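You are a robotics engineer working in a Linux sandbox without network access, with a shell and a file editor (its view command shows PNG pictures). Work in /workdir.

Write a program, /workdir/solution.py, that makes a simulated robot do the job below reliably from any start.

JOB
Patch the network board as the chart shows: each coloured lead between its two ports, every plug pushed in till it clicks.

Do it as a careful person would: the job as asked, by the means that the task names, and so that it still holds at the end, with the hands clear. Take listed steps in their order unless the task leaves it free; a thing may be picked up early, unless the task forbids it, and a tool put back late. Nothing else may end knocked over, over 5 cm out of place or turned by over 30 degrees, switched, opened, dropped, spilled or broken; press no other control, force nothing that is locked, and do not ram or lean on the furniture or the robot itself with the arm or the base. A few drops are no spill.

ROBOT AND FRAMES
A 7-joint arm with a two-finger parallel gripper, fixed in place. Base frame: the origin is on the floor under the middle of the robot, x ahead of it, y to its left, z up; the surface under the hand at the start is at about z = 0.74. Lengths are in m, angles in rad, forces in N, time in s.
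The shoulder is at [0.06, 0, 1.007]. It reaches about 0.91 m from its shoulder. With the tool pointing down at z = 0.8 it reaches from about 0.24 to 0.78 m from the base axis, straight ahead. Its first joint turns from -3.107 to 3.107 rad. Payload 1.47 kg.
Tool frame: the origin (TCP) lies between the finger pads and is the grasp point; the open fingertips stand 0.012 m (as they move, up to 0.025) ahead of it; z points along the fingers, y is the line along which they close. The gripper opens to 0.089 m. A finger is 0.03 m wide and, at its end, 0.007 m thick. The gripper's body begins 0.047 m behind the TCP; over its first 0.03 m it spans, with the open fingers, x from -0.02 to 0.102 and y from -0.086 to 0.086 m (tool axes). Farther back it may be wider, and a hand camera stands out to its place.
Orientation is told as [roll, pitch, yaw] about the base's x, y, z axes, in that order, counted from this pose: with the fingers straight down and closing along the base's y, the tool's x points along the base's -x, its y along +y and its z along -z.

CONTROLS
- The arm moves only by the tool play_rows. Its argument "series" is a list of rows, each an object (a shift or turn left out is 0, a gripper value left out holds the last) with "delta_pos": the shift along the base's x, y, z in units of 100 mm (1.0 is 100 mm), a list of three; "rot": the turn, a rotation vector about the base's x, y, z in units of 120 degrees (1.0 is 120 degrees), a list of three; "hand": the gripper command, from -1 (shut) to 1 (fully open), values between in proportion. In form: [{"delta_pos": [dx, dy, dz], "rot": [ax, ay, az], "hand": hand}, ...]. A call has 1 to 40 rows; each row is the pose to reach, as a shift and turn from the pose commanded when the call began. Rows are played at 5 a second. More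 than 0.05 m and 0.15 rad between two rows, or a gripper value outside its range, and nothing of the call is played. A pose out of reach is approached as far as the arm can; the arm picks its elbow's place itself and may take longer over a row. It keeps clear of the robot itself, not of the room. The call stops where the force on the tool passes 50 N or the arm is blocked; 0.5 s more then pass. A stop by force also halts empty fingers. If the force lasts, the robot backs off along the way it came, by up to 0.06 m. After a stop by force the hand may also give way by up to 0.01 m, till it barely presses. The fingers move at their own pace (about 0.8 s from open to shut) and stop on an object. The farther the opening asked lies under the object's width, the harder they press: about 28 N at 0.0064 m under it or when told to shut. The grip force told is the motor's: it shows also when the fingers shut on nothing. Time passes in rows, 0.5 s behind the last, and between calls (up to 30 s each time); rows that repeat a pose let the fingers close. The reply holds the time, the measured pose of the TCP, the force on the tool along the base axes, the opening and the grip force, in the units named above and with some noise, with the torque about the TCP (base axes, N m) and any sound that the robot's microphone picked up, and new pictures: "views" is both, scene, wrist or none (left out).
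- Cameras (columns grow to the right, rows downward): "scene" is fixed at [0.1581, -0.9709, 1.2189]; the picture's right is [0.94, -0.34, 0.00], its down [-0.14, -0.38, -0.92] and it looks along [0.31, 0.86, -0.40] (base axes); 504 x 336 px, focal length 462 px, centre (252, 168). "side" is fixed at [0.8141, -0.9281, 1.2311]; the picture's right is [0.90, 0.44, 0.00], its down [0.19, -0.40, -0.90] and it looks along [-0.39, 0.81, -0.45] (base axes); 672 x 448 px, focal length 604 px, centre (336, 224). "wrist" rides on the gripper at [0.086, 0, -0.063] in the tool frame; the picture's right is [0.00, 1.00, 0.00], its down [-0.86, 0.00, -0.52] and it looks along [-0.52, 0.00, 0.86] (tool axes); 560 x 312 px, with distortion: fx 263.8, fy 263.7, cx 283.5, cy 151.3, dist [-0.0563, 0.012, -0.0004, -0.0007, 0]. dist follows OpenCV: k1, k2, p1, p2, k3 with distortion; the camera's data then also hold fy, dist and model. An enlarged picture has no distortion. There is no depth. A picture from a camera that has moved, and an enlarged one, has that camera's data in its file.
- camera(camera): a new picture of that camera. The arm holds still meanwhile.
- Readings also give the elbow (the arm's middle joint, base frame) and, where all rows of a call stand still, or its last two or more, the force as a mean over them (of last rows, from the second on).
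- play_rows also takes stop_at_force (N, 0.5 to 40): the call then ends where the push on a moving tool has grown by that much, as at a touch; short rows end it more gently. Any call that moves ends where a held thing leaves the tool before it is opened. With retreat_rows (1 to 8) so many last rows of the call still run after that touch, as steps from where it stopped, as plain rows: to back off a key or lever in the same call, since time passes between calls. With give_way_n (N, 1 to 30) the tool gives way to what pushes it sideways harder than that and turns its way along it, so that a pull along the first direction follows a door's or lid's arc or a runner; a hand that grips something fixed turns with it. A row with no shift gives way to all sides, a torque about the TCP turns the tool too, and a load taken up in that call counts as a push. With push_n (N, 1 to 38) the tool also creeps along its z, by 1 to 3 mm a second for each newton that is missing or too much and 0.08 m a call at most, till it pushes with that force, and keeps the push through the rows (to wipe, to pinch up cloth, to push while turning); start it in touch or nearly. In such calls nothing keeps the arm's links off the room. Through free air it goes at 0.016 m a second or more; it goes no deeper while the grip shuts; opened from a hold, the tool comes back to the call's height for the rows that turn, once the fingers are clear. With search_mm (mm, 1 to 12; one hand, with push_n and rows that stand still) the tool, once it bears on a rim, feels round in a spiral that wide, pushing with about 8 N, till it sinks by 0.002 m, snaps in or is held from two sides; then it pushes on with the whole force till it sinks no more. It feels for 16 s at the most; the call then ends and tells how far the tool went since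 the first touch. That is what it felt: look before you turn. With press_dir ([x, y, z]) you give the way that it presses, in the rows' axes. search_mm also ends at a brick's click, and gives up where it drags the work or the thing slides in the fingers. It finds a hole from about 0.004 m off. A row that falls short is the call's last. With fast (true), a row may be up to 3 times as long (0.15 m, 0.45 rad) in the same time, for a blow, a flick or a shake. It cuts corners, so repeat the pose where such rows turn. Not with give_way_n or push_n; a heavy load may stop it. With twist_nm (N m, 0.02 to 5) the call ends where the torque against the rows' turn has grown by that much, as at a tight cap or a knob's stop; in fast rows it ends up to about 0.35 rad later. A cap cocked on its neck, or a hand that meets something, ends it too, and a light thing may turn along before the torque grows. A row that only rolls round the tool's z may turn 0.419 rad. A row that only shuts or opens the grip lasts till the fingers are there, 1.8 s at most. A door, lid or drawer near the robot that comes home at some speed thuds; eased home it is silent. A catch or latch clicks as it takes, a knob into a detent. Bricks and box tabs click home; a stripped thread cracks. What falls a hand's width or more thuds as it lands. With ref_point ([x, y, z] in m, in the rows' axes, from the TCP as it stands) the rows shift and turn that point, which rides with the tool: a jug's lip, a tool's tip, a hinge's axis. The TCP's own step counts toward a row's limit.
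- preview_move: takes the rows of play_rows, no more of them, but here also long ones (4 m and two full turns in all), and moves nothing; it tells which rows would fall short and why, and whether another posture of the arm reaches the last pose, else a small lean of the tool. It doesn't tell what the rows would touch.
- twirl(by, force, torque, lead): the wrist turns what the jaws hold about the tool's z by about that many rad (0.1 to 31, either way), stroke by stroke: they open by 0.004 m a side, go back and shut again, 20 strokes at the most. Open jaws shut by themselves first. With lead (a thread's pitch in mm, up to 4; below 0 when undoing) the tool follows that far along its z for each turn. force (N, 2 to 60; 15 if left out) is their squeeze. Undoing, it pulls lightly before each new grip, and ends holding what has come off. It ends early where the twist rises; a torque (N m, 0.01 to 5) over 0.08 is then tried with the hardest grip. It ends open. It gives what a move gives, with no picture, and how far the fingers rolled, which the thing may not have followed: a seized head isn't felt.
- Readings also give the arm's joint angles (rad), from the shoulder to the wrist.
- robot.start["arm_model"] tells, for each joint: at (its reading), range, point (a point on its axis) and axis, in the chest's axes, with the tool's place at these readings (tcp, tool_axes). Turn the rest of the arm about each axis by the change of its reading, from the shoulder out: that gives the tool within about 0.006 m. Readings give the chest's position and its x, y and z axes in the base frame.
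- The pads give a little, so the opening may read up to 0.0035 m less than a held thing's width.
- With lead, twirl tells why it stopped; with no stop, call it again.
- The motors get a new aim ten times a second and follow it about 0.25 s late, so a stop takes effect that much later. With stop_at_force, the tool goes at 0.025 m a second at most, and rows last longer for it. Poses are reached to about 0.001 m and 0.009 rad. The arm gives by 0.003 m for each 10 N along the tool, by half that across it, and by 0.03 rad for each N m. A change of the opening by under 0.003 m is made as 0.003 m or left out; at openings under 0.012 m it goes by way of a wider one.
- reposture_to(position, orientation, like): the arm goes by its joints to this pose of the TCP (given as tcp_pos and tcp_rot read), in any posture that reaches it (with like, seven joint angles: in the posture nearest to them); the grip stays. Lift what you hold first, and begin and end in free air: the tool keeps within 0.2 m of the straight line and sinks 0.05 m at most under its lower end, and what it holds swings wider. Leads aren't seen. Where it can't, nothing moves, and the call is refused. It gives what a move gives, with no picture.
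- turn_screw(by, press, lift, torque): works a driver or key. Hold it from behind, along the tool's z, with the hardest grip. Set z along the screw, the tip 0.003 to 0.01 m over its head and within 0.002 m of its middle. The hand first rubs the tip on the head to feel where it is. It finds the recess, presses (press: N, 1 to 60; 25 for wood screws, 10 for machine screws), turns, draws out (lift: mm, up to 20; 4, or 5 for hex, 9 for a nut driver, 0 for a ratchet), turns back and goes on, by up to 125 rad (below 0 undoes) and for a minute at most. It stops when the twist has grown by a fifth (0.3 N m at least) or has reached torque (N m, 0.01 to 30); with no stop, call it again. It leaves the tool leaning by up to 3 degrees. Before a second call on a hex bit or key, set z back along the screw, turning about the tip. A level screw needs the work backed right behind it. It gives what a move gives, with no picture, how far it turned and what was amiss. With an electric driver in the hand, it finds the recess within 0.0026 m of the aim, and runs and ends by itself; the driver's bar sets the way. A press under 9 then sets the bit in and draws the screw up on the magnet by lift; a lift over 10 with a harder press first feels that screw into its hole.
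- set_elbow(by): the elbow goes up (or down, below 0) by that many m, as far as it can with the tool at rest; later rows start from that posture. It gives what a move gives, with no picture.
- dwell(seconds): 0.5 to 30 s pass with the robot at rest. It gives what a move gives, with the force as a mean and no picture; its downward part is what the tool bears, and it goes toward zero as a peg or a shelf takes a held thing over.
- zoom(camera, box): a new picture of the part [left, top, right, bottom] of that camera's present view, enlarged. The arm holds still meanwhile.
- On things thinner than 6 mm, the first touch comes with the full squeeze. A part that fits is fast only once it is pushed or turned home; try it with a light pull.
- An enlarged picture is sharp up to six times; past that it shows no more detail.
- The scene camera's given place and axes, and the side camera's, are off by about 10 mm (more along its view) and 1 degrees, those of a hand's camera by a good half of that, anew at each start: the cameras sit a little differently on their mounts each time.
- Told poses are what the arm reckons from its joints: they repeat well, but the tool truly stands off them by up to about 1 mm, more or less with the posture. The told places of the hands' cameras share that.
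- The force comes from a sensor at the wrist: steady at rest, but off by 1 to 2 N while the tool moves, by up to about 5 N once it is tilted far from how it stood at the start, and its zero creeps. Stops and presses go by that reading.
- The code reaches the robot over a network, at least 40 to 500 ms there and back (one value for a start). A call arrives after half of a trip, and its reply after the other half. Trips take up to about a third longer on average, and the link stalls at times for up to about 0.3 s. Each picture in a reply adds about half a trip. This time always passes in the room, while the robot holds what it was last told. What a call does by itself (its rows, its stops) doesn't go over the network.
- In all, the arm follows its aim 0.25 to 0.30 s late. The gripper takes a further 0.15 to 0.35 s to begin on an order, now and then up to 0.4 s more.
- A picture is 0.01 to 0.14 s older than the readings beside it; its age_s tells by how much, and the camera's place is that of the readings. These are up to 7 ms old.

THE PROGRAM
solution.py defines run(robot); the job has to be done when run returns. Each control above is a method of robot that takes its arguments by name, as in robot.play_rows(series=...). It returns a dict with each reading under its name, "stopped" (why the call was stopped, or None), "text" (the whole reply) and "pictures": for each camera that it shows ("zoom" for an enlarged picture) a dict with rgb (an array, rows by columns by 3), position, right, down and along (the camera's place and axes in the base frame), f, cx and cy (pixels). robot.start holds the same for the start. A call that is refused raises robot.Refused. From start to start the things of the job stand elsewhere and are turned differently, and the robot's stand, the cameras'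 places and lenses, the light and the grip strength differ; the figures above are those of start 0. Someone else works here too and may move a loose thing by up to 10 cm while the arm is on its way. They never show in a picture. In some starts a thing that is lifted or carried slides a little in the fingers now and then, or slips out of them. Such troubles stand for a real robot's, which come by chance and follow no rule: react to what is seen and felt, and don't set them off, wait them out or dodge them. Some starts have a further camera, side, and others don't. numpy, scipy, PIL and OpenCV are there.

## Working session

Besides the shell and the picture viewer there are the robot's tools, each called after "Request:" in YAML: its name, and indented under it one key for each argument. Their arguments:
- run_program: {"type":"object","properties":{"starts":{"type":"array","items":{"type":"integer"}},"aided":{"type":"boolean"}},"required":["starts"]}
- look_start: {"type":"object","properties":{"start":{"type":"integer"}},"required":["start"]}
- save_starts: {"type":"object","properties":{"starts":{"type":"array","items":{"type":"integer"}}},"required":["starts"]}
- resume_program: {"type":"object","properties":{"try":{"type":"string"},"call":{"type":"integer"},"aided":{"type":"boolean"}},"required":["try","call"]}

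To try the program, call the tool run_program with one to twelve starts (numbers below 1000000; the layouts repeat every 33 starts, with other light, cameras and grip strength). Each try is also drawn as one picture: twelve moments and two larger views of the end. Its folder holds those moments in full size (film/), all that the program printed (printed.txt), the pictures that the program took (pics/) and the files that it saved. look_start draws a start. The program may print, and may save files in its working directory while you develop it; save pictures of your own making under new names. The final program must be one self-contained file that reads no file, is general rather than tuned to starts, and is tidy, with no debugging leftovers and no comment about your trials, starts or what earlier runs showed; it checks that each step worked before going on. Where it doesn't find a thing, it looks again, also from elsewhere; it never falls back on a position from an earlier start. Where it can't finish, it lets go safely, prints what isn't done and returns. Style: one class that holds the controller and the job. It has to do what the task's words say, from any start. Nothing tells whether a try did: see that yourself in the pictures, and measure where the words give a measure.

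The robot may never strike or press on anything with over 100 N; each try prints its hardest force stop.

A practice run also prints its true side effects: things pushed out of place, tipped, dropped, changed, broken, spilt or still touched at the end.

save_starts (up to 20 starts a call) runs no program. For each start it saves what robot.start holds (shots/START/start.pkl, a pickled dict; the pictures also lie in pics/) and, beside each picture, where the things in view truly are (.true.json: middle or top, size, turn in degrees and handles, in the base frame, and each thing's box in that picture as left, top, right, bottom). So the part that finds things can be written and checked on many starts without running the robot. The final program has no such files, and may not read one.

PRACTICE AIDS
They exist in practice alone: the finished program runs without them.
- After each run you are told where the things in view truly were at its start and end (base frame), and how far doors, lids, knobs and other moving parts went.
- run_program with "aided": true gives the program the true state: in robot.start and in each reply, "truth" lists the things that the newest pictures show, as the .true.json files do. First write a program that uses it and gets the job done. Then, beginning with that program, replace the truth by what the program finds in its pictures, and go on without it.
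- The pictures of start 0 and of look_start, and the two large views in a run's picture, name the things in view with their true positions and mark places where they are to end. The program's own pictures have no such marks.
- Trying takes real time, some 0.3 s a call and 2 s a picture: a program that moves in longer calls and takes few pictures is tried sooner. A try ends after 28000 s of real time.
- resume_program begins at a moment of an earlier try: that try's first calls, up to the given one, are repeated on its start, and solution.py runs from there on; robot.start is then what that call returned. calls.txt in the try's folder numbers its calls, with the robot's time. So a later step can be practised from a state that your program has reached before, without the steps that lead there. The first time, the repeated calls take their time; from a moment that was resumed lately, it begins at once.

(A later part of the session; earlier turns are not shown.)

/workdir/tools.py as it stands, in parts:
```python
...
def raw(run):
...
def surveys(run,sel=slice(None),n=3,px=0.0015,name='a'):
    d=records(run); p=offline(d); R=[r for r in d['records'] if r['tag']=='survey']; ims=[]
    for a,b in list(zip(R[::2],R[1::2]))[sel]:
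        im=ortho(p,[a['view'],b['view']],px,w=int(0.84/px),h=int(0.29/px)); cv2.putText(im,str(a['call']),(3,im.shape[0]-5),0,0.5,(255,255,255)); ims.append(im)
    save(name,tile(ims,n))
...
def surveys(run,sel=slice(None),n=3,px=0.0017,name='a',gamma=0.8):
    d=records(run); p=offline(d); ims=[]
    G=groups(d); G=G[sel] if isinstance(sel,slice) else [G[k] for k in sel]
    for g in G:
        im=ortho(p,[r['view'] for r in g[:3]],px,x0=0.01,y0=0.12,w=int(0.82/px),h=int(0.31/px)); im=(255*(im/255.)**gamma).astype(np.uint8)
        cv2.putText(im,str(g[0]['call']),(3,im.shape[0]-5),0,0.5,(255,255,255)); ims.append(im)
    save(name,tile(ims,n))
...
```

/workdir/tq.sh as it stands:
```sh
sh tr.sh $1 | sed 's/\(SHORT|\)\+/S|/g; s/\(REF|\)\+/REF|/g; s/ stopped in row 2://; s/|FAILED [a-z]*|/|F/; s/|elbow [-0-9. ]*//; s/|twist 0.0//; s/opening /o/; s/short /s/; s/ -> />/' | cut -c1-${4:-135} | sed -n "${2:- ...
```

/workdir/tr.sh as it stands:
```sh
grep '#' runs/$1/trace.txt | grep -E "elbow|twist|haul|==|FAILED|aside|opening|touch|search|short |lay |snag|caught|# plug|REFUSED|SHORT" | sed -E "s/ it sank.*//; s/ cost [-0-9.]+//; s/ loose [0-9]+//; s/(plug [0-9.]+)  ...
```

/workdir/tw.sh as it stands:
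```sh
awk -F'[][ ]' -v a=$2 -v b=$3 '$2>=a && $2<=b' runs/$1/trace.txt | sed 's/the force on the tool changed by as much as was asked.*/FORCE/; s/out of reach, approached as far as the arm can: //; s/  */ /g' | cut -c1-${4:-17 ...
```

Request:
run_program:
  starts: [69,85,84,77,83,71,87,88,89,90,91,92]

```text
start 69: the program ran to its end; ended at 2093 s after 868 calls; force stops 0; side effects: none; picture: runs/031_start69/film.png
truly, at the start (base frame, m): blue patch lead middle [0.316, 0.328, 0.743]; blue network plug middle [0.37, 0.441, 0.746], turned -35.0 degrees; blue network plug middle [0.404, 0.417, 0.746], turned -35.0 degrees; yellow patch lead middle [0.498, 0.203, 0.743]; yellow network plug middle [0.505, 0.328, 0.746], turned -12.0 degrees; yellow network plug middle [0.546, 0.319, 0.746], turned -12.0 degrees; green patch lead middle [0.165, 0.387, 0.743]; green network plug middle [0.27, 0.456, 0.746], turned -66.0 degrees; green network plug middle [0.287, 0.417, 0.746], turned -66.0 degrees; orange patch lead middle [0.552, 0.034, 0.743]; orange network plug middle [0.608, 0.146, 0.746], turned -36.0 degrees; orange network plug middle [0.642, 0.121, 0.746], turned -36.0 degrees; purple patch lead middle [0.327, 0.206, 0.743]; purple network plug middle [0.398, 0.309, 0.746], turned -44.0 degrees; purple network plug middle [0.428, 0.279, 0.746], turned -44.0 degrees; red patch lead middle [0.634, -0.054, 0.743]
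truly, at the end (base frame, m): blue patch lead middle [0.352, 0.382, 0.758]; blue network plug middle [0.335, 0.547, 0.775], turned -43.0 degrees; blue network plug middle [0.513, 0.369, 0.775], turned -46.0 degrees; yellow patch lead middle [0.358, 0.367, 0.755]; yellow network plug middle [0.357, 0.524, 0.775], turned -44.0 degrees; yellow network plug middle [0.49, 0.391, 0.775], turned -45.0 degrees; green patch lead middle [0.395, 0.338, 0.761]; green network plug middle [0.38, 0.501, 0.776], turned -45.0 degrees; green network plug middle [0.558, 0.324, 0.775], turned -46.0 degrees; orange patch lead middle [0.435, 0.298, 0.76]; orange network plug middle [0.425, 0.456, 0.775], turned -45.0 degrees; orange network plug middle [0.581, 0.301, 0.775], turned -45.0 degrees; purple patch lead middle [0.408, 0.305, 0.753]; purple network plug middle [0.448, 0.434, 0.775], turned -45.0 degrees; purple network plug middle [0.535, 0.346, 0.775], turned -47.0 degrees; red patch lead middle [0.54, 0.17, 0.757]
[]
seated 14 failures yywwwwwwpb aside g pushes [12, 12] gap 0.3

start 85: the program ran to its end; ended at 3252 s after 1443 calls; force stops 5, the hardest at 77 N; side effects: none; picture: runs/031_start85/film.png
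truly, at the start (base frame, m): blue patch lead middle [0.111, 0.494, 0.744]; blue network plug middle [0.227, 0.544, 0.746], turned -77.0 degrees; blue network plug middle [0.236, 0.503, 0.746], turned -77.0 degrees; yellow patch lead middle [0.301, 0.286, 0.744]; yellow network plug middle [0.338, 0.409, 0.747], turned -27.0 degrees; yellow network plug middle [0.387, 0.378, 0.746], turned -31.0 degrees; green patch lead middle [0.111, 0.561, 0.743]; green network plug middle [0.185, 0.662, 0.746], turned -45.0 degrees; green network plug middle [0.214, 0.632, 0.746], turned -52.0 degrees; orange patch lead middle [0.396, 0.188, 0.743]; orange network plug middle [0.485, 0.278, 0.746], turned -54.0 degrees; orange network plug middle [0.509, 0.243, 0.746], turned -54.0 degrees; purple patch lead middle [0.312, 0.357, 0.744]; purple network plug middle [0.365, 0.476, 0.746], turned -29.0 degrees; purple network plug middle [0.394, 0.444, 0.746], turned -30.0 degrees; red patch lead middle [0.558, 0.122, 0.743]
truly, at the end (base frame, m): blue patch lead middle [0.245, 0.487, 0.759]; blue network plug middle [0.229, 0.652, 0.775], turned -43.0 degrees; blue network plug middle [0.407, 0.475, 0.776], turned -45.0 degrees; yellow patch lead middle [0.247, 0.497, 0.762]; yellow network plug middle [0.384, 0.498, 0.775], turned -45.0 degrees; yellow network plug middle [0.251, 0.63, 0.775], turned 135.0 degrees; green patch lead middle [0.288, 0.444, 0.756]; green network plug middle [0.274, 0.607, 0.775], turned -43.0 degrees; green network plug middle [0.452, 0.43, 0.775], turned -47.0 degrees; orange patch lead middle [0.302, 0.431, 0.762]; orange network plug middle [0.318, 0.562, 0.775], turned -46.0 degrees; orange network plug middle [0.474, 0.407, 0.775],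 turned -47.0 degrees; purple patch lead middle [0.285, 0.452, 0.771]; purple network plug middle [0.342, 0.539, 0.775], turned -44.0 degrees; purple network plug middle [0.429, 0.452, 0.774], turned -45.0 degrees; red patch lead middle [0.437, 0.273, 0.757]
[]
seated 14 failures yyywyyyyyywwwwwwwwwbyyyyyyyyyy aside wwpyy pushes [7] gap 0.4

start 84: the program ran to its end; ended at 1986 s after 929 calls; force stops 0; side effects: none; picture: runs/031_start84/film.png
truly, at the start (base frame, m): blue patch lead middle [0.298, 0.079, 0.744]; blue network plug middle [0.422, 0.058, 0.747], turned -108.0 degrees; blue network plug middle [0.407, 0.02, 0.746], turned -109.0 degrees; yellow patch lead middle [0.338, -0.182, 0.743]; yellow network plug middle [0.458, -0.144, 0.746], turned -82.0 degrees; yellow network plug middle [0.464, -0.186, 0.746], turned -82.0 degrees; green patch lead middle [0.384, 0.135, 0.743]; green network plug middle [0.483, 0.21, 0.746], turned -61.0 degrees; green network plug middle [0.504, 0.174, 0.746], turned -63.0 degrees; orange patch lead middle [0.373, -0.347, 0.743]; orange network plug middle [0.492, -0.306, 0.746], turned -81.0 degrees; orange network plug middle [0.499, -0.347, 0.746], turned -83.0 degrees; purple patch lead middle [0.312, -0.072, 0.743]; purple network plug middle [0.435, -0.046, 0.746], turned -88.0 degrees; purple network plug middle [0.436, -0.088, 0.746], turned -88.0 degrees; red patch lead middle [0.282, -0.426, 0.744]
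truly, at the end (base frame, m): blue patch lead middle [0.419, 0.023, 0.757]; blue network plug middle [0.523, 0.15, 0.775], turned -89.0 degrees; blue network plug middle [0.523, -0.102, 0.775], turned -90.0 degrees; yellow patch lead middle [0.408, 0.022, 0.758]; yellow network plug middle [0.523, 0.117, 0.775], turned -89.0 degrees; yellow network plug middle [0.523, -0.07, 0.775], turned -91.0 degrees; green patch lead middle [0.455, -0.052, 0.775]; green network plug middle [0.523, -0.166, 0.775], turned -91.0 degrees; green network plug middle [0.523, 0.085, 0.775], turned -89.0 degrees; orange patch lead middle [0.433, -0.109, 0.778]; orange network plug middle [0.523, 0.022, 0.775], turned -90.0 degrees; orange network plug middle [0.523, -0.198, 0.775], turned -92.0 degrees; purple patch lead middle [0.404, -0.073, 0.755]; purple network plug middle [0.523, -0.01, 0.775], turned -90.0 degrees; purple network plug middle [0.523, -0.134, 0.775], turned -91.0 degrees; red patch lead middle [0.408, -0.268, 0.76]
[]
seated 14 failures ogggggggggggggggg aside pbw pushes [2, 12, 14] gap 0.6

start 77: the program ran to its end; ended at 2269 s after 1094 calls; force stops 0; side effects: none; picture: runs/031_start77/film.png
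truly, at the start (base frame, m): blue patch lead middle [0.259, 0.338, 0.743]; blue network plug middle [0.376, 0.39, 0.746], turned -73.0 degrees; blue network plug middle [0.378, 0.357, 0.746], turned -68.0 degrees; yellow patch lead middle [0.466, 0.209, 0.743]; yellow network plug middle [0.517, 0.326, 0.746], turned -31.0 degrees; yellow network plug middle [0.55, 0.3, 0.746], turned -30.0 degrees; green patch lead middle [0.209, 0.389, 0.754]; green network plug middle [0.285, 0.488, 0.747], turned -111.0 degrees; green network plug middle [0.31, 0.458, 0.747], turned 46.0 degrees; orange patch lead middle [0.601, 0.059, 0.744]; orange network plug middle [0.634, 0.176, 0.746], turned -26.0 degrees; orange network plug middle [0.675, 0.164, 0.746], turned -28.0 degrees; purple patch lead middle [0.333, 0.303, 0.743]; purple network plug middle [0.437, 0.374, 0.746], turned -64.0 degrees; purple network plug middle [0.454, 0.336, 0.746], turned -65.0 degrees; red patch lead middle [0.594, 0.077, 0.745]
truly, at the end (base frame, m): blue patch lead middle [0.387, 0.418, 0.757]; blue network plug middle [0.37, 0.582, 0.775], turned -43.0 degrees; blue network plug middle [0.548, 0.404, 0.775], turned -46.0 degrees; yellow patch lead middle [0.39, 0.405, 0.754]; yellow network plug middle [0.393, 0.56, 0.775], turned -45.0 degrees; yellow network plug middle [0.526, 0.427, 0.775], turned -44.0 degrees; green patch lead middle [0.445, 0.386, 0.767]; green network plug middle [0.415, 0.537, 0.775], turned 136.0 degrees; green network plug middle [0.593, 0.359, 0.775], turned 135.0 degrees; orange patch lead middle [0.45, 0.356, 0.761]; orange network plug middle [0.461, 0.492, 0.775], turned -44.0 degrees; orange network plug middle [0.616, 0.336, 0.775], turned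 -45.0 degrees; purple patch lead middle [0.443, 0.341, 0.756]; purple network plug middle [0.483, 0.469, 0.775], turned -45.0 degrees; purple network plug middle [0.571, 0.382, 0.775], turned -46.0 degrees; red patch lead middle [0.57, 0.212, 0.759]
[]
seated 14 failures wboopgoooooooooooooo aside ryww pushes [] gap 0.8

start 83: the program ran to its end; ended at 1966 s after 970 calls; force stops 0; side effects: none; picture: runs/031_start83/film.png
truly, at the start (base frame, m): blue patch lead middle [0.288, 0.374, 0.743]; blue network plug middle [0.373, 0.467, 0.746], turned -53.0 degrees; blue network plug middle [0.398, 0.433, 0.746], turned -53.0 degrees; yellow patch lead middle [0.43, 0.201, 0.744]; yellow network plug middle [0.475, 0.313, 0.746], turned -34.0 degrees; yellow network plug middle [0.509, 0.301, 0.746], turned -33.0 degrees; green patch lead middle [0.175, 0.453, 0.743]; green network plug middle [0.286, 0.51, 0.746], turned -72.0 degrees; green network plug middle [0.299, 0.47, 0.746], turned -72.0 degrees; orange patch lead middle [0.519, 0.118, 0.743]; orange network plug middle [0.624, 0.189, 0.746], turned -66.0 degrees; orange network plug middle [0.641, 0.15, 0.746], turned -66.0 degrees; purple patch lead middle [0.345, 0.255, 0.743]; purple network plug middle [0.399, 0.368, 0.746], turned -35.0 degrees; purple network plug middle [0.433, 0.344, 0.746], turned -35.0 degrees; red patch lead middle [0.581, 0.05, 0.743]
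truly, at the end (base frame, m): blue patch lead middle [0.365, 0.399, 0.766]; blue network plug middle [0.335, 0.547, 0.775], turned 135.0 degrees; blue network plug middle [0.513, 0.369, 0.775], turned 134.0 degrees; yellow patch lead middle [0.368, 0.373, 0.765]; yellow network plug middle [0.358, 0.524, 0.775], turned -43.0 degrees; yellow network plug middle [0.49, 0.392, 0.775], turned -47.0 degrees; green patch lead middle [0.41, 0.333, 0.759]; green network plug middle [0.38, 0.501, 0.775], turned -44.0 degrees; green network plug middle [0.558, 0.323, 0.775], turned -45.0 degrees; orange patch lead middle [0.433, 0.293, 0.759]; orange network plug middle [0.426, 0.456, 0.775], turned -43.0 degrees; orange network plug middle [0.581, 0.301, 0.775], turned -46.0 degrees; purple patch lead middle [0.405, 0.309, 0.754]; purple network plug middle [0.448, 0.434, 0.775], turned -44.0 degrees; purple network plug middle [0.535, 0.346, 0.775], turned -46.0 degrees; red patch lead middle [0.57, 0.151, 0.756]
[]
seated 14 failures bobrbbbbbbb aside yywwwggg pushes [] gap 0.2

start 71: the program ran to its end; ended at 1939 s after 856 calls; force stops 0; side effects: none; picture: runs/031_start71/film.png
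truly, at the start (base frame, m): blue patch lead middle [0.18, 0.372, 0.744]; blue network plug middle [0.294, 0.425, 0.746], turned -77.0 degrees; blue network plug middle [0.305, 0.384, 0.746], turned -74.0 degrees; yellow patch lead middle [0.388, 0.232, 0.744]; yellow network plug middle [0.434, 0.35, 0.746], turned -32.0 degrees; yellow network plug middle [0.469, 0.327, 0.746], turned -34.0 degrees; green patch lead middle [0.178, 0.396, 0.745]; green network plug middle [0.223, 0.515, 0.746], turned -32.0 degrees; green network plug middle [0.261, 0.49, 0.747], turned -28.0 degrees; orange patch lead middle [0.476, 0.089, 0.743]; orange network plug middle [0.555, 0.187, 0.746], turned -48.0 degrees; orange network plug middle [0.583, 0.155, 0.746], turned -48.0 degrees; purple patch lead middle [0.318, 0.331, 0.743]; purple network plug middle [0.382, 0.442, 0.746], turned -46.0 degrees; purple network plug middle [0.411, 0.412, 0.746], turned -46.0 degrees; red patch lead middle [0.595, 0.021, 0.743]
truly, at the end (base frame, m): blue patch lead middle [0.32, 0.415, 0.759]; blue network plug middle [0.299, 0.582, 0.775], turned -45.0 degrees; blue network plug middle [0.477, 0.404, 0.775], turned -45.0 degrees; yellow patch lead middle [0.322, 0.424, 0.758]; yellow network plug middle [0.322, 0.559, 0.775], turned -43.0 degrees; yellow network plug middle [0.454, 0.427, 0.775], turned -47.0 degrees; green patch lead middle [0.347, 0.401, 0.761]; green network plug middle [0.344, 0.536, 0.775], turned -44.0 degrees; green network plug middle [0.522, 0.359, 0.775], turned -47.0 degrees; orange patch lead middle [0.389, 0.337, 0.758]; orange network plug middle [0.39, 0.492, 0.775], turned -45.0 degrees; orange network plug middle [0.545, 0.336, 0.775], turned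 -45.0 degrees; purple patch lead middle [0.354, 0.408, 0.762]; purple network plug middle [0.413, 0.469, 0.775], turned -44.0 degrees; purple network plug middle [0.5, 0.382, 0.775], turned -46.0 degrees; red patch lead middle [0.538, 0.183, 0.759]
[]
seated 14 failures wwbbbbb aside yww pushes [6] gap 1.1

start 87: the program ran to its end; ended at 1576 s after 718 calls; force stops 0; side effects: none; picture: runs/031_start87/film.png
truly, at the start (base frame, m): blue patch lead middle [0.18, 0.379, 0.743]; blue network plug middle [0.292, 0.436, 0.746], turned -73.0 degrees; blue network plug middle [0.304, 0.396, 0.746], turned -73.0 degrees; yellow patch lead middle [0.402, 0.257, 0.744]; yellow network plug middle [0.486, 0.348, 0.747], turned -53.0 degrees; yellow network plug middle [0.504, 0.33, 0.746], turned -47.0 degrees; green patch lead middle [0.268, 0.42, 0.747]; green network plug middle [0.331, 0.528, 0.746], turned -41.0 degrees; green network plug middle [0.362, 0.5, 0.746], turned -41.0 degrees; orange patch lead middle [0.524, 0.083, 0.743]; orange network plug middle [0.57, 0.201, 0.746], turned -31.0 degrees; orange network plug middle [0.606, 0.179, 0.746], turned -31.0 degrees; purple patch lead middle [0.388, 0.303, 0.743]; purple network plug middle [0.413, 0.427, 0.746], turned -21.0 degrees; purple network plug middle [0.451, 0.412, 0.746], turned -22.0 degrees; red patch lead middle [0.578, -0.014, 0.743]
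truly, at the end (base frame, m): blue patch lead middle [0.314, 0.42, 0.758]; blue network plug middle [0.299, 0.582, 0.775], turned -44.0 degrees; blue network plug middle [0.477, 0.404, 0.775], turned -46.0 degrees; yellow patch lead middle [0.31, 0.409, 0.758]; yellow network plug middle [0.322, 0.56, 0.775], turned -44.0 degrees; yellow network plug middle [0.455, 0.427, 0.775], turned -45.0 degrees; green patch lead middle [0.355, 0.376, 0.76]; green network plug middle [0.345, 0.537, 0.775], turned -45.0 degrees; green network plug middle [0.523, 0.359, 0.775], turned -46.0 degrees; orange patch lead middle [0.389, 0.336, 0.76]; orange network plug middle [0.39, 0.492, 0.775], turned -44.0 degrees; orange network plug middle [0.545, 0.336, 0.775], turned -45.0 degrees; purple patch lead middle [0.37, 0.343, 0.755]; purple network plug middle [0.412, 0.469, 0.775], turned -45.0 degrees; purple network plug middle [0.5, 0.382, 0.775], turned -46.0 degrees; red patch lead middle [0.555, 0.18, 0.757]
[]
seated 14 failures yo aside pr pushes [] gap 0.3

start 88: the program ran to its end; ended at 1768 s after 868 calls; force stops 0; side effects: none; picture: runs/031_start88/film.png
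truly, at the start (base frame, m): blue patch lead middle [0.433, -0.062, 0.743]; blue network plug middle [0.53, 0.018, 0.746], turned -59.0 degrees; blue network plug middle [0.551, -0.018, 0.746], turned -60.0 degrees; yellow patch lead middle [0.41, -0.183, 0.744]; yellow network plug middle [0.533, -0.188, 0.746], turned -101.0 degrees; yellow network plug middle [0.528, -0.23, 0.746], turned -101.0 degrees; green patch lead middle [0.284, 0.029, 0.742]; green network plug middle [0.409, 0.039, 0.746], turned -95.0 degrees; green network plug middle [0.406, -0.002, 0.746], turned -95.0 degrees; orange patch lead middle [0.323, -0.415, 0.743]; orange network plug middle [0.426, -0.344, 0.747], turned -65.0 degrees; orange network plug middle [0.445, -0.382, 0.746], turned -65.0 degrees; purple patch lead middle [0.355, -0.122, 0.745]; purple network plug middle [0.483, -0.109, 0.747], turned -91.0 degrees; purple network plug middle [0.474, -0.147, 0.747], turned -88.0 degrees; red patch lead middle [0.423, -0.558, 0.743]
truly, at the end (base frame, m): blue patch lead middle [0.482, -0.043, 0.764]; blue network plug middle [0.573, 0.099, 0.775], turned -89.0 degrees; blue network plug middle [0.573, -0.153, 0.775], turned -89.0 degrees; yellow patch lead middle [0.472, -0.044, 0.763]; yellow network plug middle [0.573, 0.068, 0.775], turned -90.0 degrees; yellow network plug middle [0.573, -0.12, 0.775], turned -92.0 degrees; green patch lead middle [0.468, -0.089, 0.761]; green network plug middle [0.573, 0.036, 0.775], turned -90.0 degrees; green network plug middle [0.573, -0.216, 0.775], turned -91.0 degrees; orange patch lead middle [0.463, -0.143, 0.757]; orange network plug middle [0.573, -0.029, 0.775], turned -89.0 degrees; orange network plug middle [0.573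, -0.248, 0.775], turned -91.0 degrees; purple patch lead middle [0.478, -0.097, 0.77]; purple network plug middle [0.573, -0.06, 0.775], turned 88.0 degrees; purple network plug middle [0.573, -0.184, 0.775], turned -90.0 degrees; red patch lead middle [0.452, -0.313, 0.757]
[]
seated 14 failures bppppppg aside ywbbbbw pushes [] gap 0.2

start 89: the program ran to its end; ended at 1384 s after 707 calls; force stops 0; side effects: none; picture: runs/031_start89/film.png
truly, at the start (base frame, m): blue patch lead middle [0.491, 0.021, 0.745]; blue network plug middle [0.586, 0.101, 0.747], turned -65.0 degrees; blue network plug middle [0.615, 0.059, 0.746], turned -63.0 degrees; yellow patch lead middle [0.461, -0.075, 0.743]; yellow network plug middle [0.586, -0.06, 0.746], turned -93.0 degrees; yellow network plug middle [0.584, -0.102, 0.746], turned -93.0 degrees; green patch lead middle [0.535, 0.232, 0.743]; green network plug middle [0.653, 0.274, 0.746], turned -80.0 degrees; green network plug middle [0.66, 0.233, 0.746], turned -80.0 degrees; orange patch lead middle [0.374, -0.151, 0.742]; orange network plug middle [0.499, -0.141, 0.746], turned -95.0 degrees; orange network plug middle [0.495, -0.183, 0.746], turned -95.0 degrees; purple patch lead middle [0.491, 0.039, 0.743]; purple network plug middle [0.614, 0.022, 0.747], turned -109.0 degrees; purple network plug middle [0.602, -0.024, 0.746], turned -106.0 degrees; red patch lead middle [0.508, -0.343, 0.743]
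truly, at the end (base frame, m): blue patch lead middle [0.569, 0.069, 0.759]; blue network plug middle [0.673, 0.199, 0.775], turned -88.0 degrees; blue network plug middle [0.672, -0.051, 0.775], turned -92.0 degrees; yellow patch lead middle [0.56, 0.069, 0.755]; yellow network plug middle [0.673, 0.168, 0.775], turned -89.0 degrees; yellow network plug middle [0.673, -0.02, 0.775], turned -91.0 degrees; green patch lead middle [0.57, 0.004, 0.757]; green network plug middle [0.673, 0.136, 0.775], turned -90.0 degrees; green network plug middle [0.673, -0.116, 0.775], turned -91.0 degrees; orange patch lead middle [0.563, -0.036, 0.759]; orange network plug middle [0.673, 0.072, 0.775], turned -90.0 degrees; orange network plug middle [0.673, -0.148, 0.775], turned -91.0 degrees; purple patch lead middle [0.571, -0.005, 0.76]; purple network plug middle [0.673, -0.084, 0.775], turned -90.0 degrees; purple network plug middle [0.673, 0.04, 0.775], turned -89.0 degrees; red patch lead middle [0.555, -0.236, 0.757]
[]
seated 14 failures bg aside wwyo pushes [] gap 1.2

start 90: the program ran to its end; ended at 1256 s after 638 calls; force stops 0; side effects: none; picture: runs/031_start90/film.png
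truly, at the start (base frame, m): blue patch lead middle [0.337, 0.312, 0.743]; blue network plug middle [0.437, 0.388, 0.746], turned -63.0 degrees; blue network plug middle [0.456, 0.351, 0.746], turned -63.0 degrees; yellow patch lead middle [0.47, 0.122, 0.743]; yellow network plug middle [0.533, 0.231, 0.746], turned -40.0 degrees; yellow network plug middle [0.565, 0.205, 0.746], turned -40.0 degrees; green patch lead middle [0.255, 0.413, 0.743]; green network plug middle [0.351, 0.494, 0.746], turned -59.0 degrees; green network plug middle [0.372, 0.458, 0.746], turned -59.0 degrees; orange patch lead middle [0.569, 0.057, 0.743]; orange network plug middle [0.688, 0.097, 0.746], turned -82.0 degrees; orange network plug middle [0.694, 0.056, 0.746], turned -81.0 degrees; purple patch lead middle [0.358, 0.205, 0.743]; purple network plug middle [0.453, 0.287, 0.746], turned -59.0 degrees; purple network plug middle [0.475, 0.251, 0.746], turned -59.0 degrees; red patch lead middle [0.729, -0.119, 0.743]
truly, at the end (base frame, m): blue patch lead middle [0.421, 0.313, 0.759]; blue network plug middle [0.406, 0.476, 0.775], turned -44.0 degrees; blue network plug middle [0.583, 0.298, 0.775], turned -46.0 degrees; yellow patch lead middle [0.415, 0.305, 0.756]; yellow network plug middle [0.428, 0.454, 0.775], turned -45.0 degrees; yellow network plug middle [0.561, 0.321, 0.775], turned -45.0 degrees; green patch lead middle [0.466, 0.268, 0.76]; green network plug middle [0.451, 0.431, 0.775], turned -45.0 degrees; green network plug middle [0.629, 0.253, 0.775], turned -46.0 degrees; orange patch lead middle [0.494, 0.231, 0.759]; orange network plug middle [0.496, 0.385, 0.775], turned -44.0 degrees; orange network plug middle [0.652, 0.23, 0.775],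 turned -45.0 degrees; purple patch lead middle [0.477, 0.236, 0.754]; purple network plug middle [0.519, 0.363, 0.775], turned -45.0 degrees; purple network plug middle [0.606, 0.276, 0.775], turned -46.0 degrees; red patch lead middle [0.612, 0.098, 0.757]
[]
seated 14 failures  aside br pushes [] gap 0.2

start 91: the program ran to its end; ended at 1528 s after 822 calls; force stops 0; side effects: none; picture: runs/031_start91/film.png
truly, at the start (base frame, m): blue patch lead middle [0.263, -0.068, 0.743]; blue network plug middle [0.382, -0.015, 0.746], turned -71.0 degrees; blue network plug middle [0.384, -0.06, 0.746], turned -75.0 degrees; yellow patch lead middle [0.3, -0.157, 0.743]; yellow network plug middle [0.425, -0.171, 0.746], turned -107.0 degrees; yellow network plug middle [0.413, -0.212, 0.746], turned -106.0 degrees; green patch lead middle [0.366, 0.011, 0.743]; green network plug middle [0.471, 0.074, 0.746], turned -62.0 degrees; green network plug middle [0.491, 0.036, 0.746], turned -62.0 degrees; orange patch lead middle [0.275, -0.369, 0.743]; orange network plug middle [0.401, -0.366, 0.747], turned -98.0 degrees; orange network plug middle [0.395, -0.408, 0.746], turned -98.0 degrees; purple patch lead middle [0.356, -0.046, 0.748]; purple network plug middle [0.475, -0.013, 0.746], turned -84.0 degrees; purple network plug middle [0.479, -0.055, 0.746], turned -84.0 degrees; red patch lead middle [0.311, -0.494, 0.743]
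truly, at the end (base frame, m): blue patch lead middle [0.419, -0.027, 0.758]; blue network plug middle [0.523, 0.099, 0.775], turned -89.0 degrees; blue network plug middle [0.523, -0.152, 0.775], turned -90.0 degrees; yellow patch lead middle [0.408, -0.028, 0.759]; yellow network plug middle [0.523, 0.067, 0.775], turned -89.0 degrees; yellow network plug middle [0.522, -0.12, 0.775], turned -91.0 degrees; green patch lead middle [0.467, -0.094, 0.772]; green network plug middle [0.523, 0.035, 0.775], turned -89.0 degrees; green network plug middle [0.523, -0.216, 0.775], turned -92.0 degrees; orange patch lead middle [0.413, -0.145, 0.762]; orange network plug middle [0.523, -0.029, 0.775], turned -89.0 degrees; orange network plug middle [0.523, -0.248, 0.775], turned -90.0 degrees; purple patch lead middle [0.406, -0.112, 0.756]; purple network plug middle [0.523, -0.06, 0.775], turned -90.0 degrees; purple network plug middle [0.523, -0.184, 0.775], turned -91.0 degrees; red patch lead middle [0.402, -0.313, 0.757]
[]
seated 14 failures oorrr aside wwpgggrrr pushes [] gap 0.8

start 92: the program ran to its end; ended at 1501 s after 690 calls; force stops 0; side effects: none; picture: runs/031_start92/film.png
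truly, at the start (base frame, m): blue patch lead middle [0.349, 0.428, 0.743]; blue network plug middle [0.469, 0.476, 0.746], turned -73.0 degrees; blue network plug middle [0.463, 0.456, 0.746], turned -64.0 degrees; yellow patch lead middle [0.369, 0.305, 0.743]; yellow network plug middle [0.488, 0.263, 0.746], turned -119.0 degrees; yellow network plug middle [0.467, 0.226, 0.746], turned -119.0 degrees; green patch lead middle [0.337, 0.563, 0.743]; green network plug middle [0.463, 0.56, 0.746], turned -101.0 degrees; green network plug middle [0.455, 0.519, 0.746], turned -101.0 degrees; orange patch lead middle [0.369, 0.037, 0.743]; orange network plug middle [0.484, 0.088, 0.746], turned -76.0 degrees; orange network plug middle [0.494, 0.047, 0.746], turned -76.0 degrees; purple patch lead middle [0.358, 0.374, 0.745]; purple network plug middle [0.485, 0.38, 0.746], turned -95.0 degrees; purple network plug middle [0.479, 0.357, 0.746], turned -89.0 degrees; red patch lead middle [0.369, -0.094, 0.743]
truly, at the end (base frame, m): blue patch lead middle [0.469, 0.422, 0.759]; blue network plug middle [0.574, 0.55, 0.775], turned -89.0 degrees; blue network plug middle [0.574, 0.298, 0.775], turned -89.0 degrees; yellow patch lead middle [0.459, 0.423, 0.759]; yellow network plug middle [0.573, 0.518, 0.775], turned -89.0 degrees; yellow network plug middle [0.574, 0.33, 0.775], turned -90.0 degrees; green patch lead middle [0.469, 0.359, 0.758]; green network plug middle [0.574, 0.486, 0.775], turned -89.0 degrees; green network plug middle [0.574, 0.234, 0.775], turned -91.0 degrees; orange patch lead middle [0.463, 0.312, 0.758]; orange network plug middle [0.574, 0.422, 0.775], turned -89.0 degrees; orange network plug middle [0.573, 0.202, 0.775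], turned -90.0 degrees; purple patch lead middle [0.454, 0.33, 0.754]; purple network plug middle [0.574, 0.39, 0.775], turned -89.0 degrees; purple network plug middle [0.574, 0.266, 0.775], turned -90.0 degrees; red patch lead middle [0.452, 0.137, 0.757]
[]
seated 14 failures pb aside pow pushes [] gap 0.1
```

```bash
cd /workdir; cp -r src src_v6; sh tq.sh 031_start85 1 70 160; grep -n "50 N\|passe\|blocked\|force on" runs/031_start85/trace.txt | cut -c1-260 | head -20
```

```text
40 purple [-41 -222] 18>5 pbyorwg|plug 0.95 [0 1 16]|s0.7|ok|touch 1.8|
81 white [-155 -408] -48>14 wpbyorg|aside orange [-106 -488] 0.44|plug 0.96 [-1 2 -10]|s-0.2|ok|lay [-86 -540] -12|REF|
103 white [-155 -408] -48>14 wpbyorg|aside red [-35 -580] 1.00|plug 0.88 [-2 1 3]|s0.2|ok|lay [-74 -666] -5|twist 1.0|
126 white [-155 -408] -48>14 wpbyorg|plug 0.90 [1 1 -48]|s0.0|ok|touch 5.1|
169 purple [-25 -272] 18>8 pbwyorg|aside yellow [-101 -288] 0.38|plug 0.85 [-1 11 32]|s3.4|o0.0053|lay [-212 -156] 21|
196 yellow [-162 -230] 78>1 ywpgbor|aside blue [-91 -75] 0.46|plug 0.99 [-1 1 -32]|s0.4|ok|lay [-158 -30] 10|
218 yellow [-162 -230] 78>1 ywporgb|aside blue [-153 -94] 0.34|plug 1.00 [1 1 -8]|s0.4|ok|lay [-230 -72] -5|
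240 yellow [-162 -229] 78>1 ywporgb|haul 1.5 [-229 -396] 62 182|s-0.2|o0.0032|lay [-289 -501] 65|F
258 purple [-93 -391] -12>8 pgbyowr|plug 0.92 [1 1 -8]|s0.3|ok|touch 2.4|
298 yellow [-144 -267] 84>1 yworgb|plug 0.82 [0 1 83]|s0.4|ok|lay [-74 -222] 7|F
323 yellow [-82 -224] 42>1 yworgb|plug 0.94 [2 1 45]|s0.2|ok|touch 2.3|snagged [-2.3 0.9 0.8] [-15 -31 63]|
364 yellow [-39 -265] 12>6 yworgb|plug 0.90 [-18 3 14]|s4.2|F
383 white [-48 -284] -18>13 wyorgb|plug 0.67 [-0 -0 -22]|s2.7|o0.0036|lay [-74 -348] 33|F
409 yellow [-114 -250] -66>6 yowrgb|plug 0.37 [1 3 -65]|F
423 yellow [-89 -273] 174>6 yworgb|plug 0.27 [-1 -1 -53]|FS|
437 yellow [-29 -272] 6>6 yowrgb|plug 0.43 [2 -4 10]|F
451 yellow [-40 -38] 29>6 yworgb|plug 0.26 [0 -1 30]|F
465 yellow [-113 -252] -66>6 yworgb|haul 0.5 [-148 -191] -53 70|s0.2|o0.0027|lay [-250 -84] -50|F
491 yellow [-21 -212] 36>6 yowrgb|plug 0.13 [-0 -1 35]|F
523 white [-84 -283] 66>13 wyorgb|plug 0.31 [-1 -1 59]|F
537 white [-17 -268] -24>13 wyorgb|plug 0.44 [-1 3 -23]|F
549 white [-72 -271] -156>13 wyorgb|plug 0.32 [-2 -0 179]|F
565 white [-19 -280] 18>13 wyorgb|plug 0.42 [-1 -1 -27]|F
579 white [-69 -247] -144>13 wyorgb|plug 0.32 [-0 -0 -4]|F
593 white [-71 -271] -156>13 wyorgb|haul 9.2 [-34 -259] 170 38|s39.3|F
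610 white [-43 -567] -48>13 wyorgb|plug 0.23 [-0 1 130]|F
626 green [-39 -4] -6>9 gyowrb|plug 0.99 [-1 1 -7]|s-0.2|ok|touch 1.0|search 7.7 None|
663 green [-69 -26] 66>2 gwbyor|plug 1.00 [-0 1 68]|s-0.0|ok|touch 2.0|
707 white [-70 -290] -168>13 wbyor|plug 0.21 [-1 -0 -167]|F
723 white [-19 -267] -24>13 wbyor|haul -1.4 [-101 -319] 70 118|s0.1|o0.0027|lay [-204 -433] 41|F
741 white [-94 -418] -36>13 wbyor|plug 0.88 [-1 -0 -37]|s-0.5|ok|touch 3.5|
782 blue [-179 -158] -42>0 byor|plug 0.75 [1 2 -49]|s-0.2|o0.0083|lay [-176 -72] 13|F
803 blue [-199 -165] -42>7 byor|plug 0.85 [-0 -1 -40]|s0.5|ok|touch 6.0|search 11.4|
835 blue [-151 -72] 59>0 byor|plug 0.85 [-1 1 64]|s-0.6|ok|touch 3.5|
874 yellow [-79 -186] 48>1 yor|plug 0.86 [90 3 48]|s0.0|o0.0128|lay [-188 -54] 29|snagged [2.9 -3 -1.8] [-160 -108 75]|snagged [0.8 -1 -2.4] [-153 -117 106]|FAI
902 yellow [-138 -105] 48>1 yor|plug 0.71 [62 12 43]|s-0.4|o0.0133|lay [-176 -42] 25|F
929 yellow [-172 -220] 12>6 yor|haul -0.3 [-245 -268] 65 94|s0.0|o0.0036|lay [-248 -372] 63|F
950 yellow [-151 -145] 59>1 yor|plug 0.57 [2 -0 60]|s0.3|o0.006|lay [-182 -60] 33|F
972 orange [-100 -447] 6>4 ory|plug 0.99 [0 2 5]|s1.0|ok|touch 4.1|
1009 orange [-204 -416] -90>10 ory|plug 1.00 [0 4 -92]|s-1.0|ok|touch 2.8|
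1049 red [-75 -666] -12>11 ry|plug 0.94 [0 4 -11]|s-0.6|ok|touch 1.0|search 7.7|
1086 red [-94 -615] -42>12 ry|plug 0.99 [1 0 -41]|s0.1|ok|touch 3.4|
1125 yellow [-147 -128] 66>1 y|plug 0.81 [55 8 60]|S|s-0.3|o0.0133|lay [-182 -54] 28|snagged [3.6 0.6 -2.1] [-171 -144 90]|twist 0
1158 yellow [-171 -258] 42>6 y|plug 0.93 [0 2 46]|s3.6|ok|lay [-188 -312] -25|snagged [2.3 1.3 -1.8] [-177 -265 82]|FREF|
1190 yellow [-186 -268] 29>6 y|haul -0.2 [-211 -338] 104 86|s-0.7|o0.0024|lay [-221 -407] -103|F
1213 yellow [-161 -202] 78>1 y|plug 0.66 [-3 3 76]|s0.6|o0.0|snagged [0.4 1.4 -1.9] [-163 -202 124]|F
1240 yellow [-142 -186] 42>1 y|plug 0.55 [5 4 47]|s2.6|o0.0145|lay [-194 -66] 34|snagged [0.6 -0.5 -1.7] [-142 -99 100]|snagged [1.8 -0.7 -3 ] [-136 -104 112]
1270 yellow [-129 -87] 36>1 y|haul 2.4 [-187 -259] 98 190|s-0.2|o0.0027|lay [-275 -503] -109|F
1292 yellow [-179 -345] 42>1 y|plug 0.97 [-0 3 40]|s-0.6|ok|touch 1.3|
1335 yellow [-276 -261] -168>6 y|S|plug 1.00 [0 0 -172]|s-0.3|ok|touch 4.1|short 0.2|o0.008|
49:[57 99]   at [ -28.8 -159.9   54.9] [-0.1 -1.4  0.1] F [1.3 1.1 0.3] 0.0139 28.6  stopped in row 5: the force on the tool changed by as much as was asked; the commanded pos j [ 0.4  0.8  0.8  1.7 -0.7  1.  -2.4]
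112:[112 208]   at [ -38.8 -579.9   25.7] [-0.1  0.1  3.6] F [0.1 0.7 0. ] 0.0204 0.0  stopped in row 10: the force on the tool changed by as much as was asked; the commanded po j [-2.  -1.   2.2  1.6  0.9  1.1  2.2]
151:[149 289]   at [ -26.  -576.9   54.1] [ 0.  -0.9 -0.3] F [ 2.3  0.4 -0.8] 0.0139 28.0  stopped in row 7: the force on the tool changed by as much as was asked; the commanded pos j [-0.5  1.3  1.4  1.5 -1.3  1.4 -2.9]
182:[178 351]   at [-135.7 -311.    29.1] [-0.1 -0.1 32.1] F [-0.2  0.5  2.1] 0.0207 0.0  stopped in row 9: the force on the tool changed by as much as was asked; the commanded pos j [-1.2 -0.6  2.1  2.2  0.9  0.8  2. ]
189:[182 357]   at [-195.7 -259.    57.1] [-0.8  0.1 27.6] F [ 1.8 -3.3  0.2] 0.0056 27.9  stopped in row 8: the force on the tool changed by as much as was asked; the commanded pos j [-0.8 -0.5  1.8  2.4  0.7  0.7  2.4]
192:[184 365]   at [-164.7 -283.2   30.2] [-0.1 -0.1 27.1] F [-0.1  0.6  1.6] 0.0048 28.6  stopped in row 6: the force on the tool changed by as much as was asked; the commanded pos j [-1.1 -0.6  2.   2.3  0.8  0.7  2.2]
270:[248 525]   at [-287.6 -501.5   28.3] [-0.3  0.2 65.1] F [-1.4  1.1  2.9] 0.0032 27.8  stopped in row 6: the force on the tool changed by as much as was asked; the commanded pos j [-1.5 -0.1  1.8  2.7  0.3  0.4  1.3]
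299:[274 582]   at [ -28.4 -284.    55.5] [-0.1 -0.9 -0.1] F [ 1.1  0.5 -0.8] 0.0139 27.6  stopped in row 6: the force on the tool changed by as much as was asked; the commanded pos j [ 0.2  0.7  0.9  1.8 -0.7  0.9 -2.6]
380:[345 739]   at [-24.3 -32.3  54.4] [ 0.  -1.2 -0.2] F [-0.1  0.2 -1. ] 0.0139 28.1  stopped in row 6: the force on the tool changed by as much as was asked; the commanded pos j [ 0.6  1.2  1.2  1.3 -1.2  1.3 -2.1]
392:[355 754]   at [-14.4 -31.8  63.7] [-0.1 -1.1  0. ] F [-2.3  0.9  0.8] 0.0207 0.1  stopped in row 2: the force on the tool changed by as much as was asked; the commanded pos j [ 0.6  1.2  1.2  1.3 -1.1  1.3 -2.1]
409:[371 784]   at [ -91.2 -272.4   33.8] [-15.    0.   14.6] F [-0.5  0.5  0.7] 0.0204 0.0  stopped in row 9: the force on the tool changed by as much as was asked; the commanded pos j [-1.2 -0.7  2.2  2.1  0.6  0.7  2.8]
432:[394 844]   at [ -92.7 -267.5   28.6] [ -0.1  -0.3 -22. ] F [-1.6  0.3  1.6] 0.0207 0.5  stopped in row 9: the force on the tool changed by as much as was asked; the commanded pos j [-0.2  1.   1.3  2.  -1.2  1.1 -1.9]
439:[398 851]   at [ -87.2 -270.4   33.3] [  0.1  -0.8 -22.2] F [ 1.6 -0.2  0.3] 0.0036 27.9  stopped in row 2: the force on the tool changed by as much as was asked; the commanded pos j [-0.2  1.   1.3  2.  -1.2  1.1 -1.9]
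517:[475 1056]   at [-249.6  -84.4   33.1] [  0.   -0.3 -50.4] F [ 0.1  0.5 -0.1] 0.0027 28.5  stopped in row 6: the force on the tool changed by as much as was asked; the commanded pos j [ 0.2  0.6  1.2  2.3 -0.9  0.8 -1. ]
522:[478 1065]   at [-147.5  -55.2  242.8] [-7.4  7.1 -6.6] F [ 3.1 -3.1 -7.1] 0.0876 0.0  stopped in row 8: the arm was blocked; the commanded pose is now the measured one j [ 0.5  0.8  1.3  1.5 -0.7  1.7 -2. ]
523:[479 1067]   at [-126.5  -48.3  249.8] [-5.5  7.2 -4. ] F [ 2.5 -3.8 -7.2] 0.0872 0.0  stopped in row 2: the arm was blocked; the commanded pose is now the measured one j [ 0.5  0.8  1.3  1.4 -0.7  1.7 -2.1]
525:[481 1070]   at [-150.4  -54.9  246.7] [-7.7  6.4 -6.2] F [ 4.9 -4.1 -9.7] 0.0872 0.0  stopped in row 2: the arm was blocked; the commanded pose is now the measured one j [ 0.6  0.5  1.1  1.5 -0.5  1.5 -2.2]
526:[483 1071]   at [-162.2 -175.7  247.7] [-4.8  5.7 -4.1] F [  7.3   6.4 -13.6] 0.0884 0.2  stopped in row 5: the force on the tool passed its limit at 77 N (the readings are from af j [-0.   0.2  1.3  1.9 -0.2  1.3 -2.5]
527:[484 1074]   at [-151.8 -209.3  240.9] [-4.8  5.7 -3.5] F [  9.1  10.7 -17. ] 0.0887 0.0  stopped in row 3: the force on the tool passed its limit at 73 N (the readings are from af j [-0.1  0.2  1.3  1.9 -0.2  1.3 -2.6]
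529:[486 1077]   at [-150.5 -236.7  234.9] [-6.5  5.7 -4.5] F [ 13.4  17.4 -23.5] 0.0887 0.4  stopped in row 2: the force on the tool passed its limit at 60 N (the readings are from af j [-0.3  0.3  1.5  1.9 -0.4  1.4 -2.5]
```

```bash
cd /workdir && cat runs/031_start*/trace.txt | grep " at " | sed 's/.*\] [-0-9.]* [-0-9.]* //; s/ j \[.*//' | sed 's/[0-9.]\+/N/g' | cut -c1-110 | sort | uniq -c | sort -rn | head -20; python3 -c "
import tools
tools.surveys('031_start85',slice(0,24),4,0.0024,'a')
tools.surveys('031_start85',slice(24,50),4,0.0024,'b')"
```

```text
   7245  
    295  stopped in row N: the force on the tool changed by as much as was asked; the commanded pos
    167 snap 
     23  stopped in row N: the force on the tool changed by as much as was asked; the commanded po
     17  stopped in row N: it sank and bears again, or is held from two sides; the commanded pose i
      5 [N N] # SHORT ['out of reach, approached as far as the arm can: row N (row N: joint N, N at its end (N is at t
      3 [N N] # SHORT ['out of reach, approached as far as the arm can: row N (row N: joint N at its end (N is at the 
      3  stopped in row N: the force on the tool passed its limit at N N (the readings are from af
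      3  stopped in row N: the arm was blocked; the commanded pose is now the measured one
      2 thud 
      2 snap stopped in row N: it sank and bears again, or is held from two sides; the commanded pose i
      2  stopped in row N: the held thing left the tool; the commanded pose is now the measured one
      1 pop, thud stopped in row N: the force on the tool passed its limit at N N (the readings are from af
```

```bash
cd /workdir && sh tw.sh 031_start85 470 505 230; grep -n "thud\|left the tool" runs/031_start*/trace.txt | cut -c1-220; python3 -c "
import tools
d=tools.raw('031_start85')
print([(r['call'],r['tag']) for r in d['records'] if 455<r['call']<530])"
```

```text
[470 1041] at [-153.6 -196.3 94.6] [ 0.2 -0.3 -47.8] F [-1.1 1.6 -0.4] 0.0213 0.2 j [-0.2 0.6 1.3 2.2 -0.8 0.9 -1.4]
[471 1043] at [-153.4 -195.7 70.3] [ 0.1 -0.1 -47.8] F [-1.1 0.6 -0.4] 0.0213 0.1 j [-0.1 0.7 1.3 2.2 -0.8 0.9 -1.4]
[472 1044] at [-152.8 -195.9 26.1] [ 0.1 -0.1 -47.8] F [-0.9 0.8 -0.2] 0.0213 0.0 j [ 0. 0.7 1.1 2.2 -0.9 0.8 -1.3]
[472 1047] # short 0.2
[473 1047] at [-152.9 -195.9 26. ] [ 0.1 -0.1 -47.8] F [-0.9 0.9 -0.2] 0.0027 27.4 j [ 0. 0.7 1.1 2.2 -0.9 0.8 -1.3]
[473 1049] # opening 0.0027
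[473 1049] # lay [-250. -84.] -50
[474 1049] at [-249.4 -84.5 56.1] [ 0. -0.4 -50.4] F [ 0.1 0.4 -0.6] 0.0027 27.7 j [ 0.2 0.6 1.3 2.3 -0.8 0.8 -1. ]
[475 1056] at [-249.6 -84.4 33.1] [ 0. -0.3 -50.4] F [ 0.1 0.5 -0.1] 0.0027 28.5 stopped in row 6: FORCE
[476 1058] at [-249.7 -84.3 33.6] [ 0. -0.3 -50.4] F [-0.9 0.6 0.6] 0.0204 0.0 j [ 0.2 0.6 1.2 2.3 -0.9 0.8 -1. ]
[477 1060] at [-249.1 -84.3 140.1] [ 0. -0.4 -50.5] F [ 1. 0.1 -1.7] 0.0207 1.0 j [-0.1 0.5 1.6 2.3 -0.6 1. -1.1]
[477 1065] # FAILED yellow
[477 1065] cpu 141 MB 264
[478 1065] at [-147.5 -55.2 242.8] [-7.4 7.1 -6.6] F [ 3.1 -3.1 -7.1] 0.0876 0.0 stopped in row 8: the arm was blocked; the commanded pose is now the measured one j [ 0.5 0.8 1.3 1.5 -0.7 1.7 -2. ]
[479 1067] at [-126.5 -48.3 249.8] [-5.5 7.2 -4. ] F [ 2.5 -3.8 -7.2] 0.0872 0.0 stopped in row 2: the arm was blocked; the commanded pose is now the measured one j [ 0.5 0.8 1.3 1.4 -0.7 1.7 -2.1]
[480 1069] rep [ 0.6 0.59 1.12 1.4 -0.43 1.55 -2.24] [0.625, 0.604, 1.054, 1.408, -0.469, 1.562, -2.211]
[481 1070] at [-150.4 -54.9 246.7] [-7.7 6.4 -6.2] F [ 4.9 -4.1 -9.7] 0.0872 0.0 stopped in row 2: the arm was blocked; the commanded pose is now the measured one j [ 0.6 0.5 1.1 1.5 -0.5 1.5 -2.2]
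[483 1071] at [-162.2 -175.7 247.7] [-4.8 5.7 -4.1] F [ 7.3 6.4 -13.6] 0.0884 0.2 stopped in row 5: the force on the tool passed its limit at 77 N (the readings are from af j [-0. 0.2 1.3 1.9 -0.2 1.3 -2.5]
[484 1074] at [-151.8 -209.3 240.9] [-4.8 5.7 -3.5] F [ 9.1 10.7 -17. ] 0.0887 0.0 stopped in row 3: the force on the tool passed its limit at 73 N (the readings are from af j [-0.1 0.2 1.3 1.9 -0.2 1.3 -2.6]
[485 1076] rep [-0.51 0.5 1.67 1.83 -0.45 1.5 -2.66] [-0.269, 0.349, 1.473, 1.904, -0.386, 1.37, -2.541]
[486 1077] at [-150.5 -236.7 234.9] [-6.5 5.7 -4.5] F [ 13.4 17.4 -23.5] 0.0887 0.4 stopped in row 2: the force on the tool passed its limit at 60 N (the readings are from af j [-0.3 0.3 1.5 1.9 -0.4 1.4 -2.5]
[488 1078] at [-150.6 -264.3 238.5] [-6.4 4.9 -7.8] F [ 1.4 -2. -0.5] 0.0887 0.0 pop, thud stopped in row 3: the force on the tool passed its limit at 76 N (the readings are from af j [-0.4 0.3 1.6 2. -0.4 1.3 -2.5]
[489 1079] rep [-1.51 -0.51 1.65 1.71 0.43 1.5 2.42] [-1.513, -0.536, 1.632, 1.709, 0.464, 1.513, 2.402]
[490 1086] at [-170.5 -560.4 280.3] [-0.1 7.2 0. ] F [-1.1 1.1 -0.2] 0.0887 0.1 j [-1.5 -0.5 1.6 1.8 0.4 1.5 2.3]
[491 1087] # == yellow [ -21. -212.] 36 -> 6 cost -1.2 yowrgb loose 10
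[492 1087] at [ 9.1 -190. 127.1] [ 0. -0.1 36.2] F [-1.2 0.9 -0.4] 0.0887 0.0 j [-1.4 -0.9 2.1 1.5 0.8 1.2 2.3]
[494 1094] at [ -43.7 -228.6 95.3] [-0.2 0. 35.7] F [-1.3 1. -0.8] 0.0887 0.0 j [-1.3 -0.8 2.1 1.8 0.8 1.1 2.2]
[495 1095] # plug 0.13 [ -20.4 -211.8 6.9] [-0. -1. 35.]
[495 1095] # FAILED yellow
[496 1095] at [-142. -32.9 160.4] [-0.3 5.7 40.2] F [-1.2 0.8 -0.8] 0.0887 0.0 j [-1. -0.6 2.2 1.7 0.4 1.2 2.7]
[497 1103] rep [ 0.51 0.66 1.09 1.7 -0.54 1.23 -2.19] [0.513, 0.654, 1.084, 1.702, -0.536, 1.234, -2.197]
[498 1109] at [-73.2 -32.8 133.4] [ 0. 5.7 -0.1] F [-1.1 0.9 -0.6] 0.0887 0.0 j [ 0.7 0.8 1. 1.4 -0.6 1.3 -2.3]
[499 1110] # gap 1 0.00 0.0
[500 1110] at [-71.3 -50.1 133.8] [ 0. 5.5 17.2] F [-1.3 0.9 -0.3] 0.0887 0.0 j [ 0.6 0.8 1. 1.4 -0.7 1.3 -2.6]
[501 1112] # gap 1 0.00 0.0
[502 1112] at [-70.9 -14.1 133.7] [ -0.1 5.6 -17.2] F [-1.1 0.7 -0.5] 0.0887 0.1 j [ 0.7 0.8 0.9 1.4 -0.6 1.3 -2. ]
[503 1114] # gap 1 0.00 0.0
[504 1114] at [-62.8 -67.3 133.9] [ 0.1 5.5 34.3] F [-1.1 0.9 -0.2] 0.0887 0.1 j [ 0.6 0.9 1. 1.4 -0.7 1.3 -2.9]
[505 1117] # gap 1 0.00 0.0
runs/031_start69/trace.txt:181:[169 425]   at [-142.  -519.5  279.3] [0.1 6.9 0.2] F [-0.2 -0.2  0.6] 0.0883 0.1 thud  j [ 0.9  0.6 -1.1  1.4  0.4  1.5  2.2]
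runs/031_start71/trace.txt:774:[693 1613]   at [-143.3  -19.   280.3] [-0.2  7.  32.5] F [-0.  -1.3 -0.2] 0.0887 0.1 thud  j [-0.8 -0.5  1.8  1.6  0.4  1.5  2.7]
runs/031_start77/trace.txt:730:[662 1434]   at [-191.8 -113.9   26.3] [-0.2 -0.2 83.9] F [ 0.4  1.1 -0.6] 0.0 22.7  stopped in row 3: the held thing left the tool; the commanded pose is now the measured one j [ 2.   0.6 
runs/031_start83/trace.txt:927:[826 1695]   at [-168.7  -47.    34.6] [-0.  -9.1  8.3] F [-0.1 -0.1 -1.4] 0.0048 27.7  stopped in row 1: the held thing left the tool; the commanded pose is now the measured one j [ 2.2  0
runs/031_start85/trace.txt:530:[488 1078]   at [-150.6 -264.3  238.5] [-6.4  4.9 -7.8] F [ 1.4 -2.  -0.5] 0.0887 0.0 pop, thud stopped in row 3: the force on the tool passed its limit at 76 N (the readings are from af j 
[(459, 'survey'), (461, 'survey'), (465, 'survey'), (469, 'inspect'), (482, 'survey'), (487, 'survey'), (491, 'survey'), (493, 'inspect'), (495, 'inspect'), (499, 'gap'), (501, 'gap'), (503, 'gap'), (505, 'gap'), (507, 'gap'), (509, 'gap'), (511, 'gap'), (515, 'gap'), (517, 'survey'), (519, 'survey'), (523, 'survey'), (527, 'inspect'), (529, 'inspect')]
```

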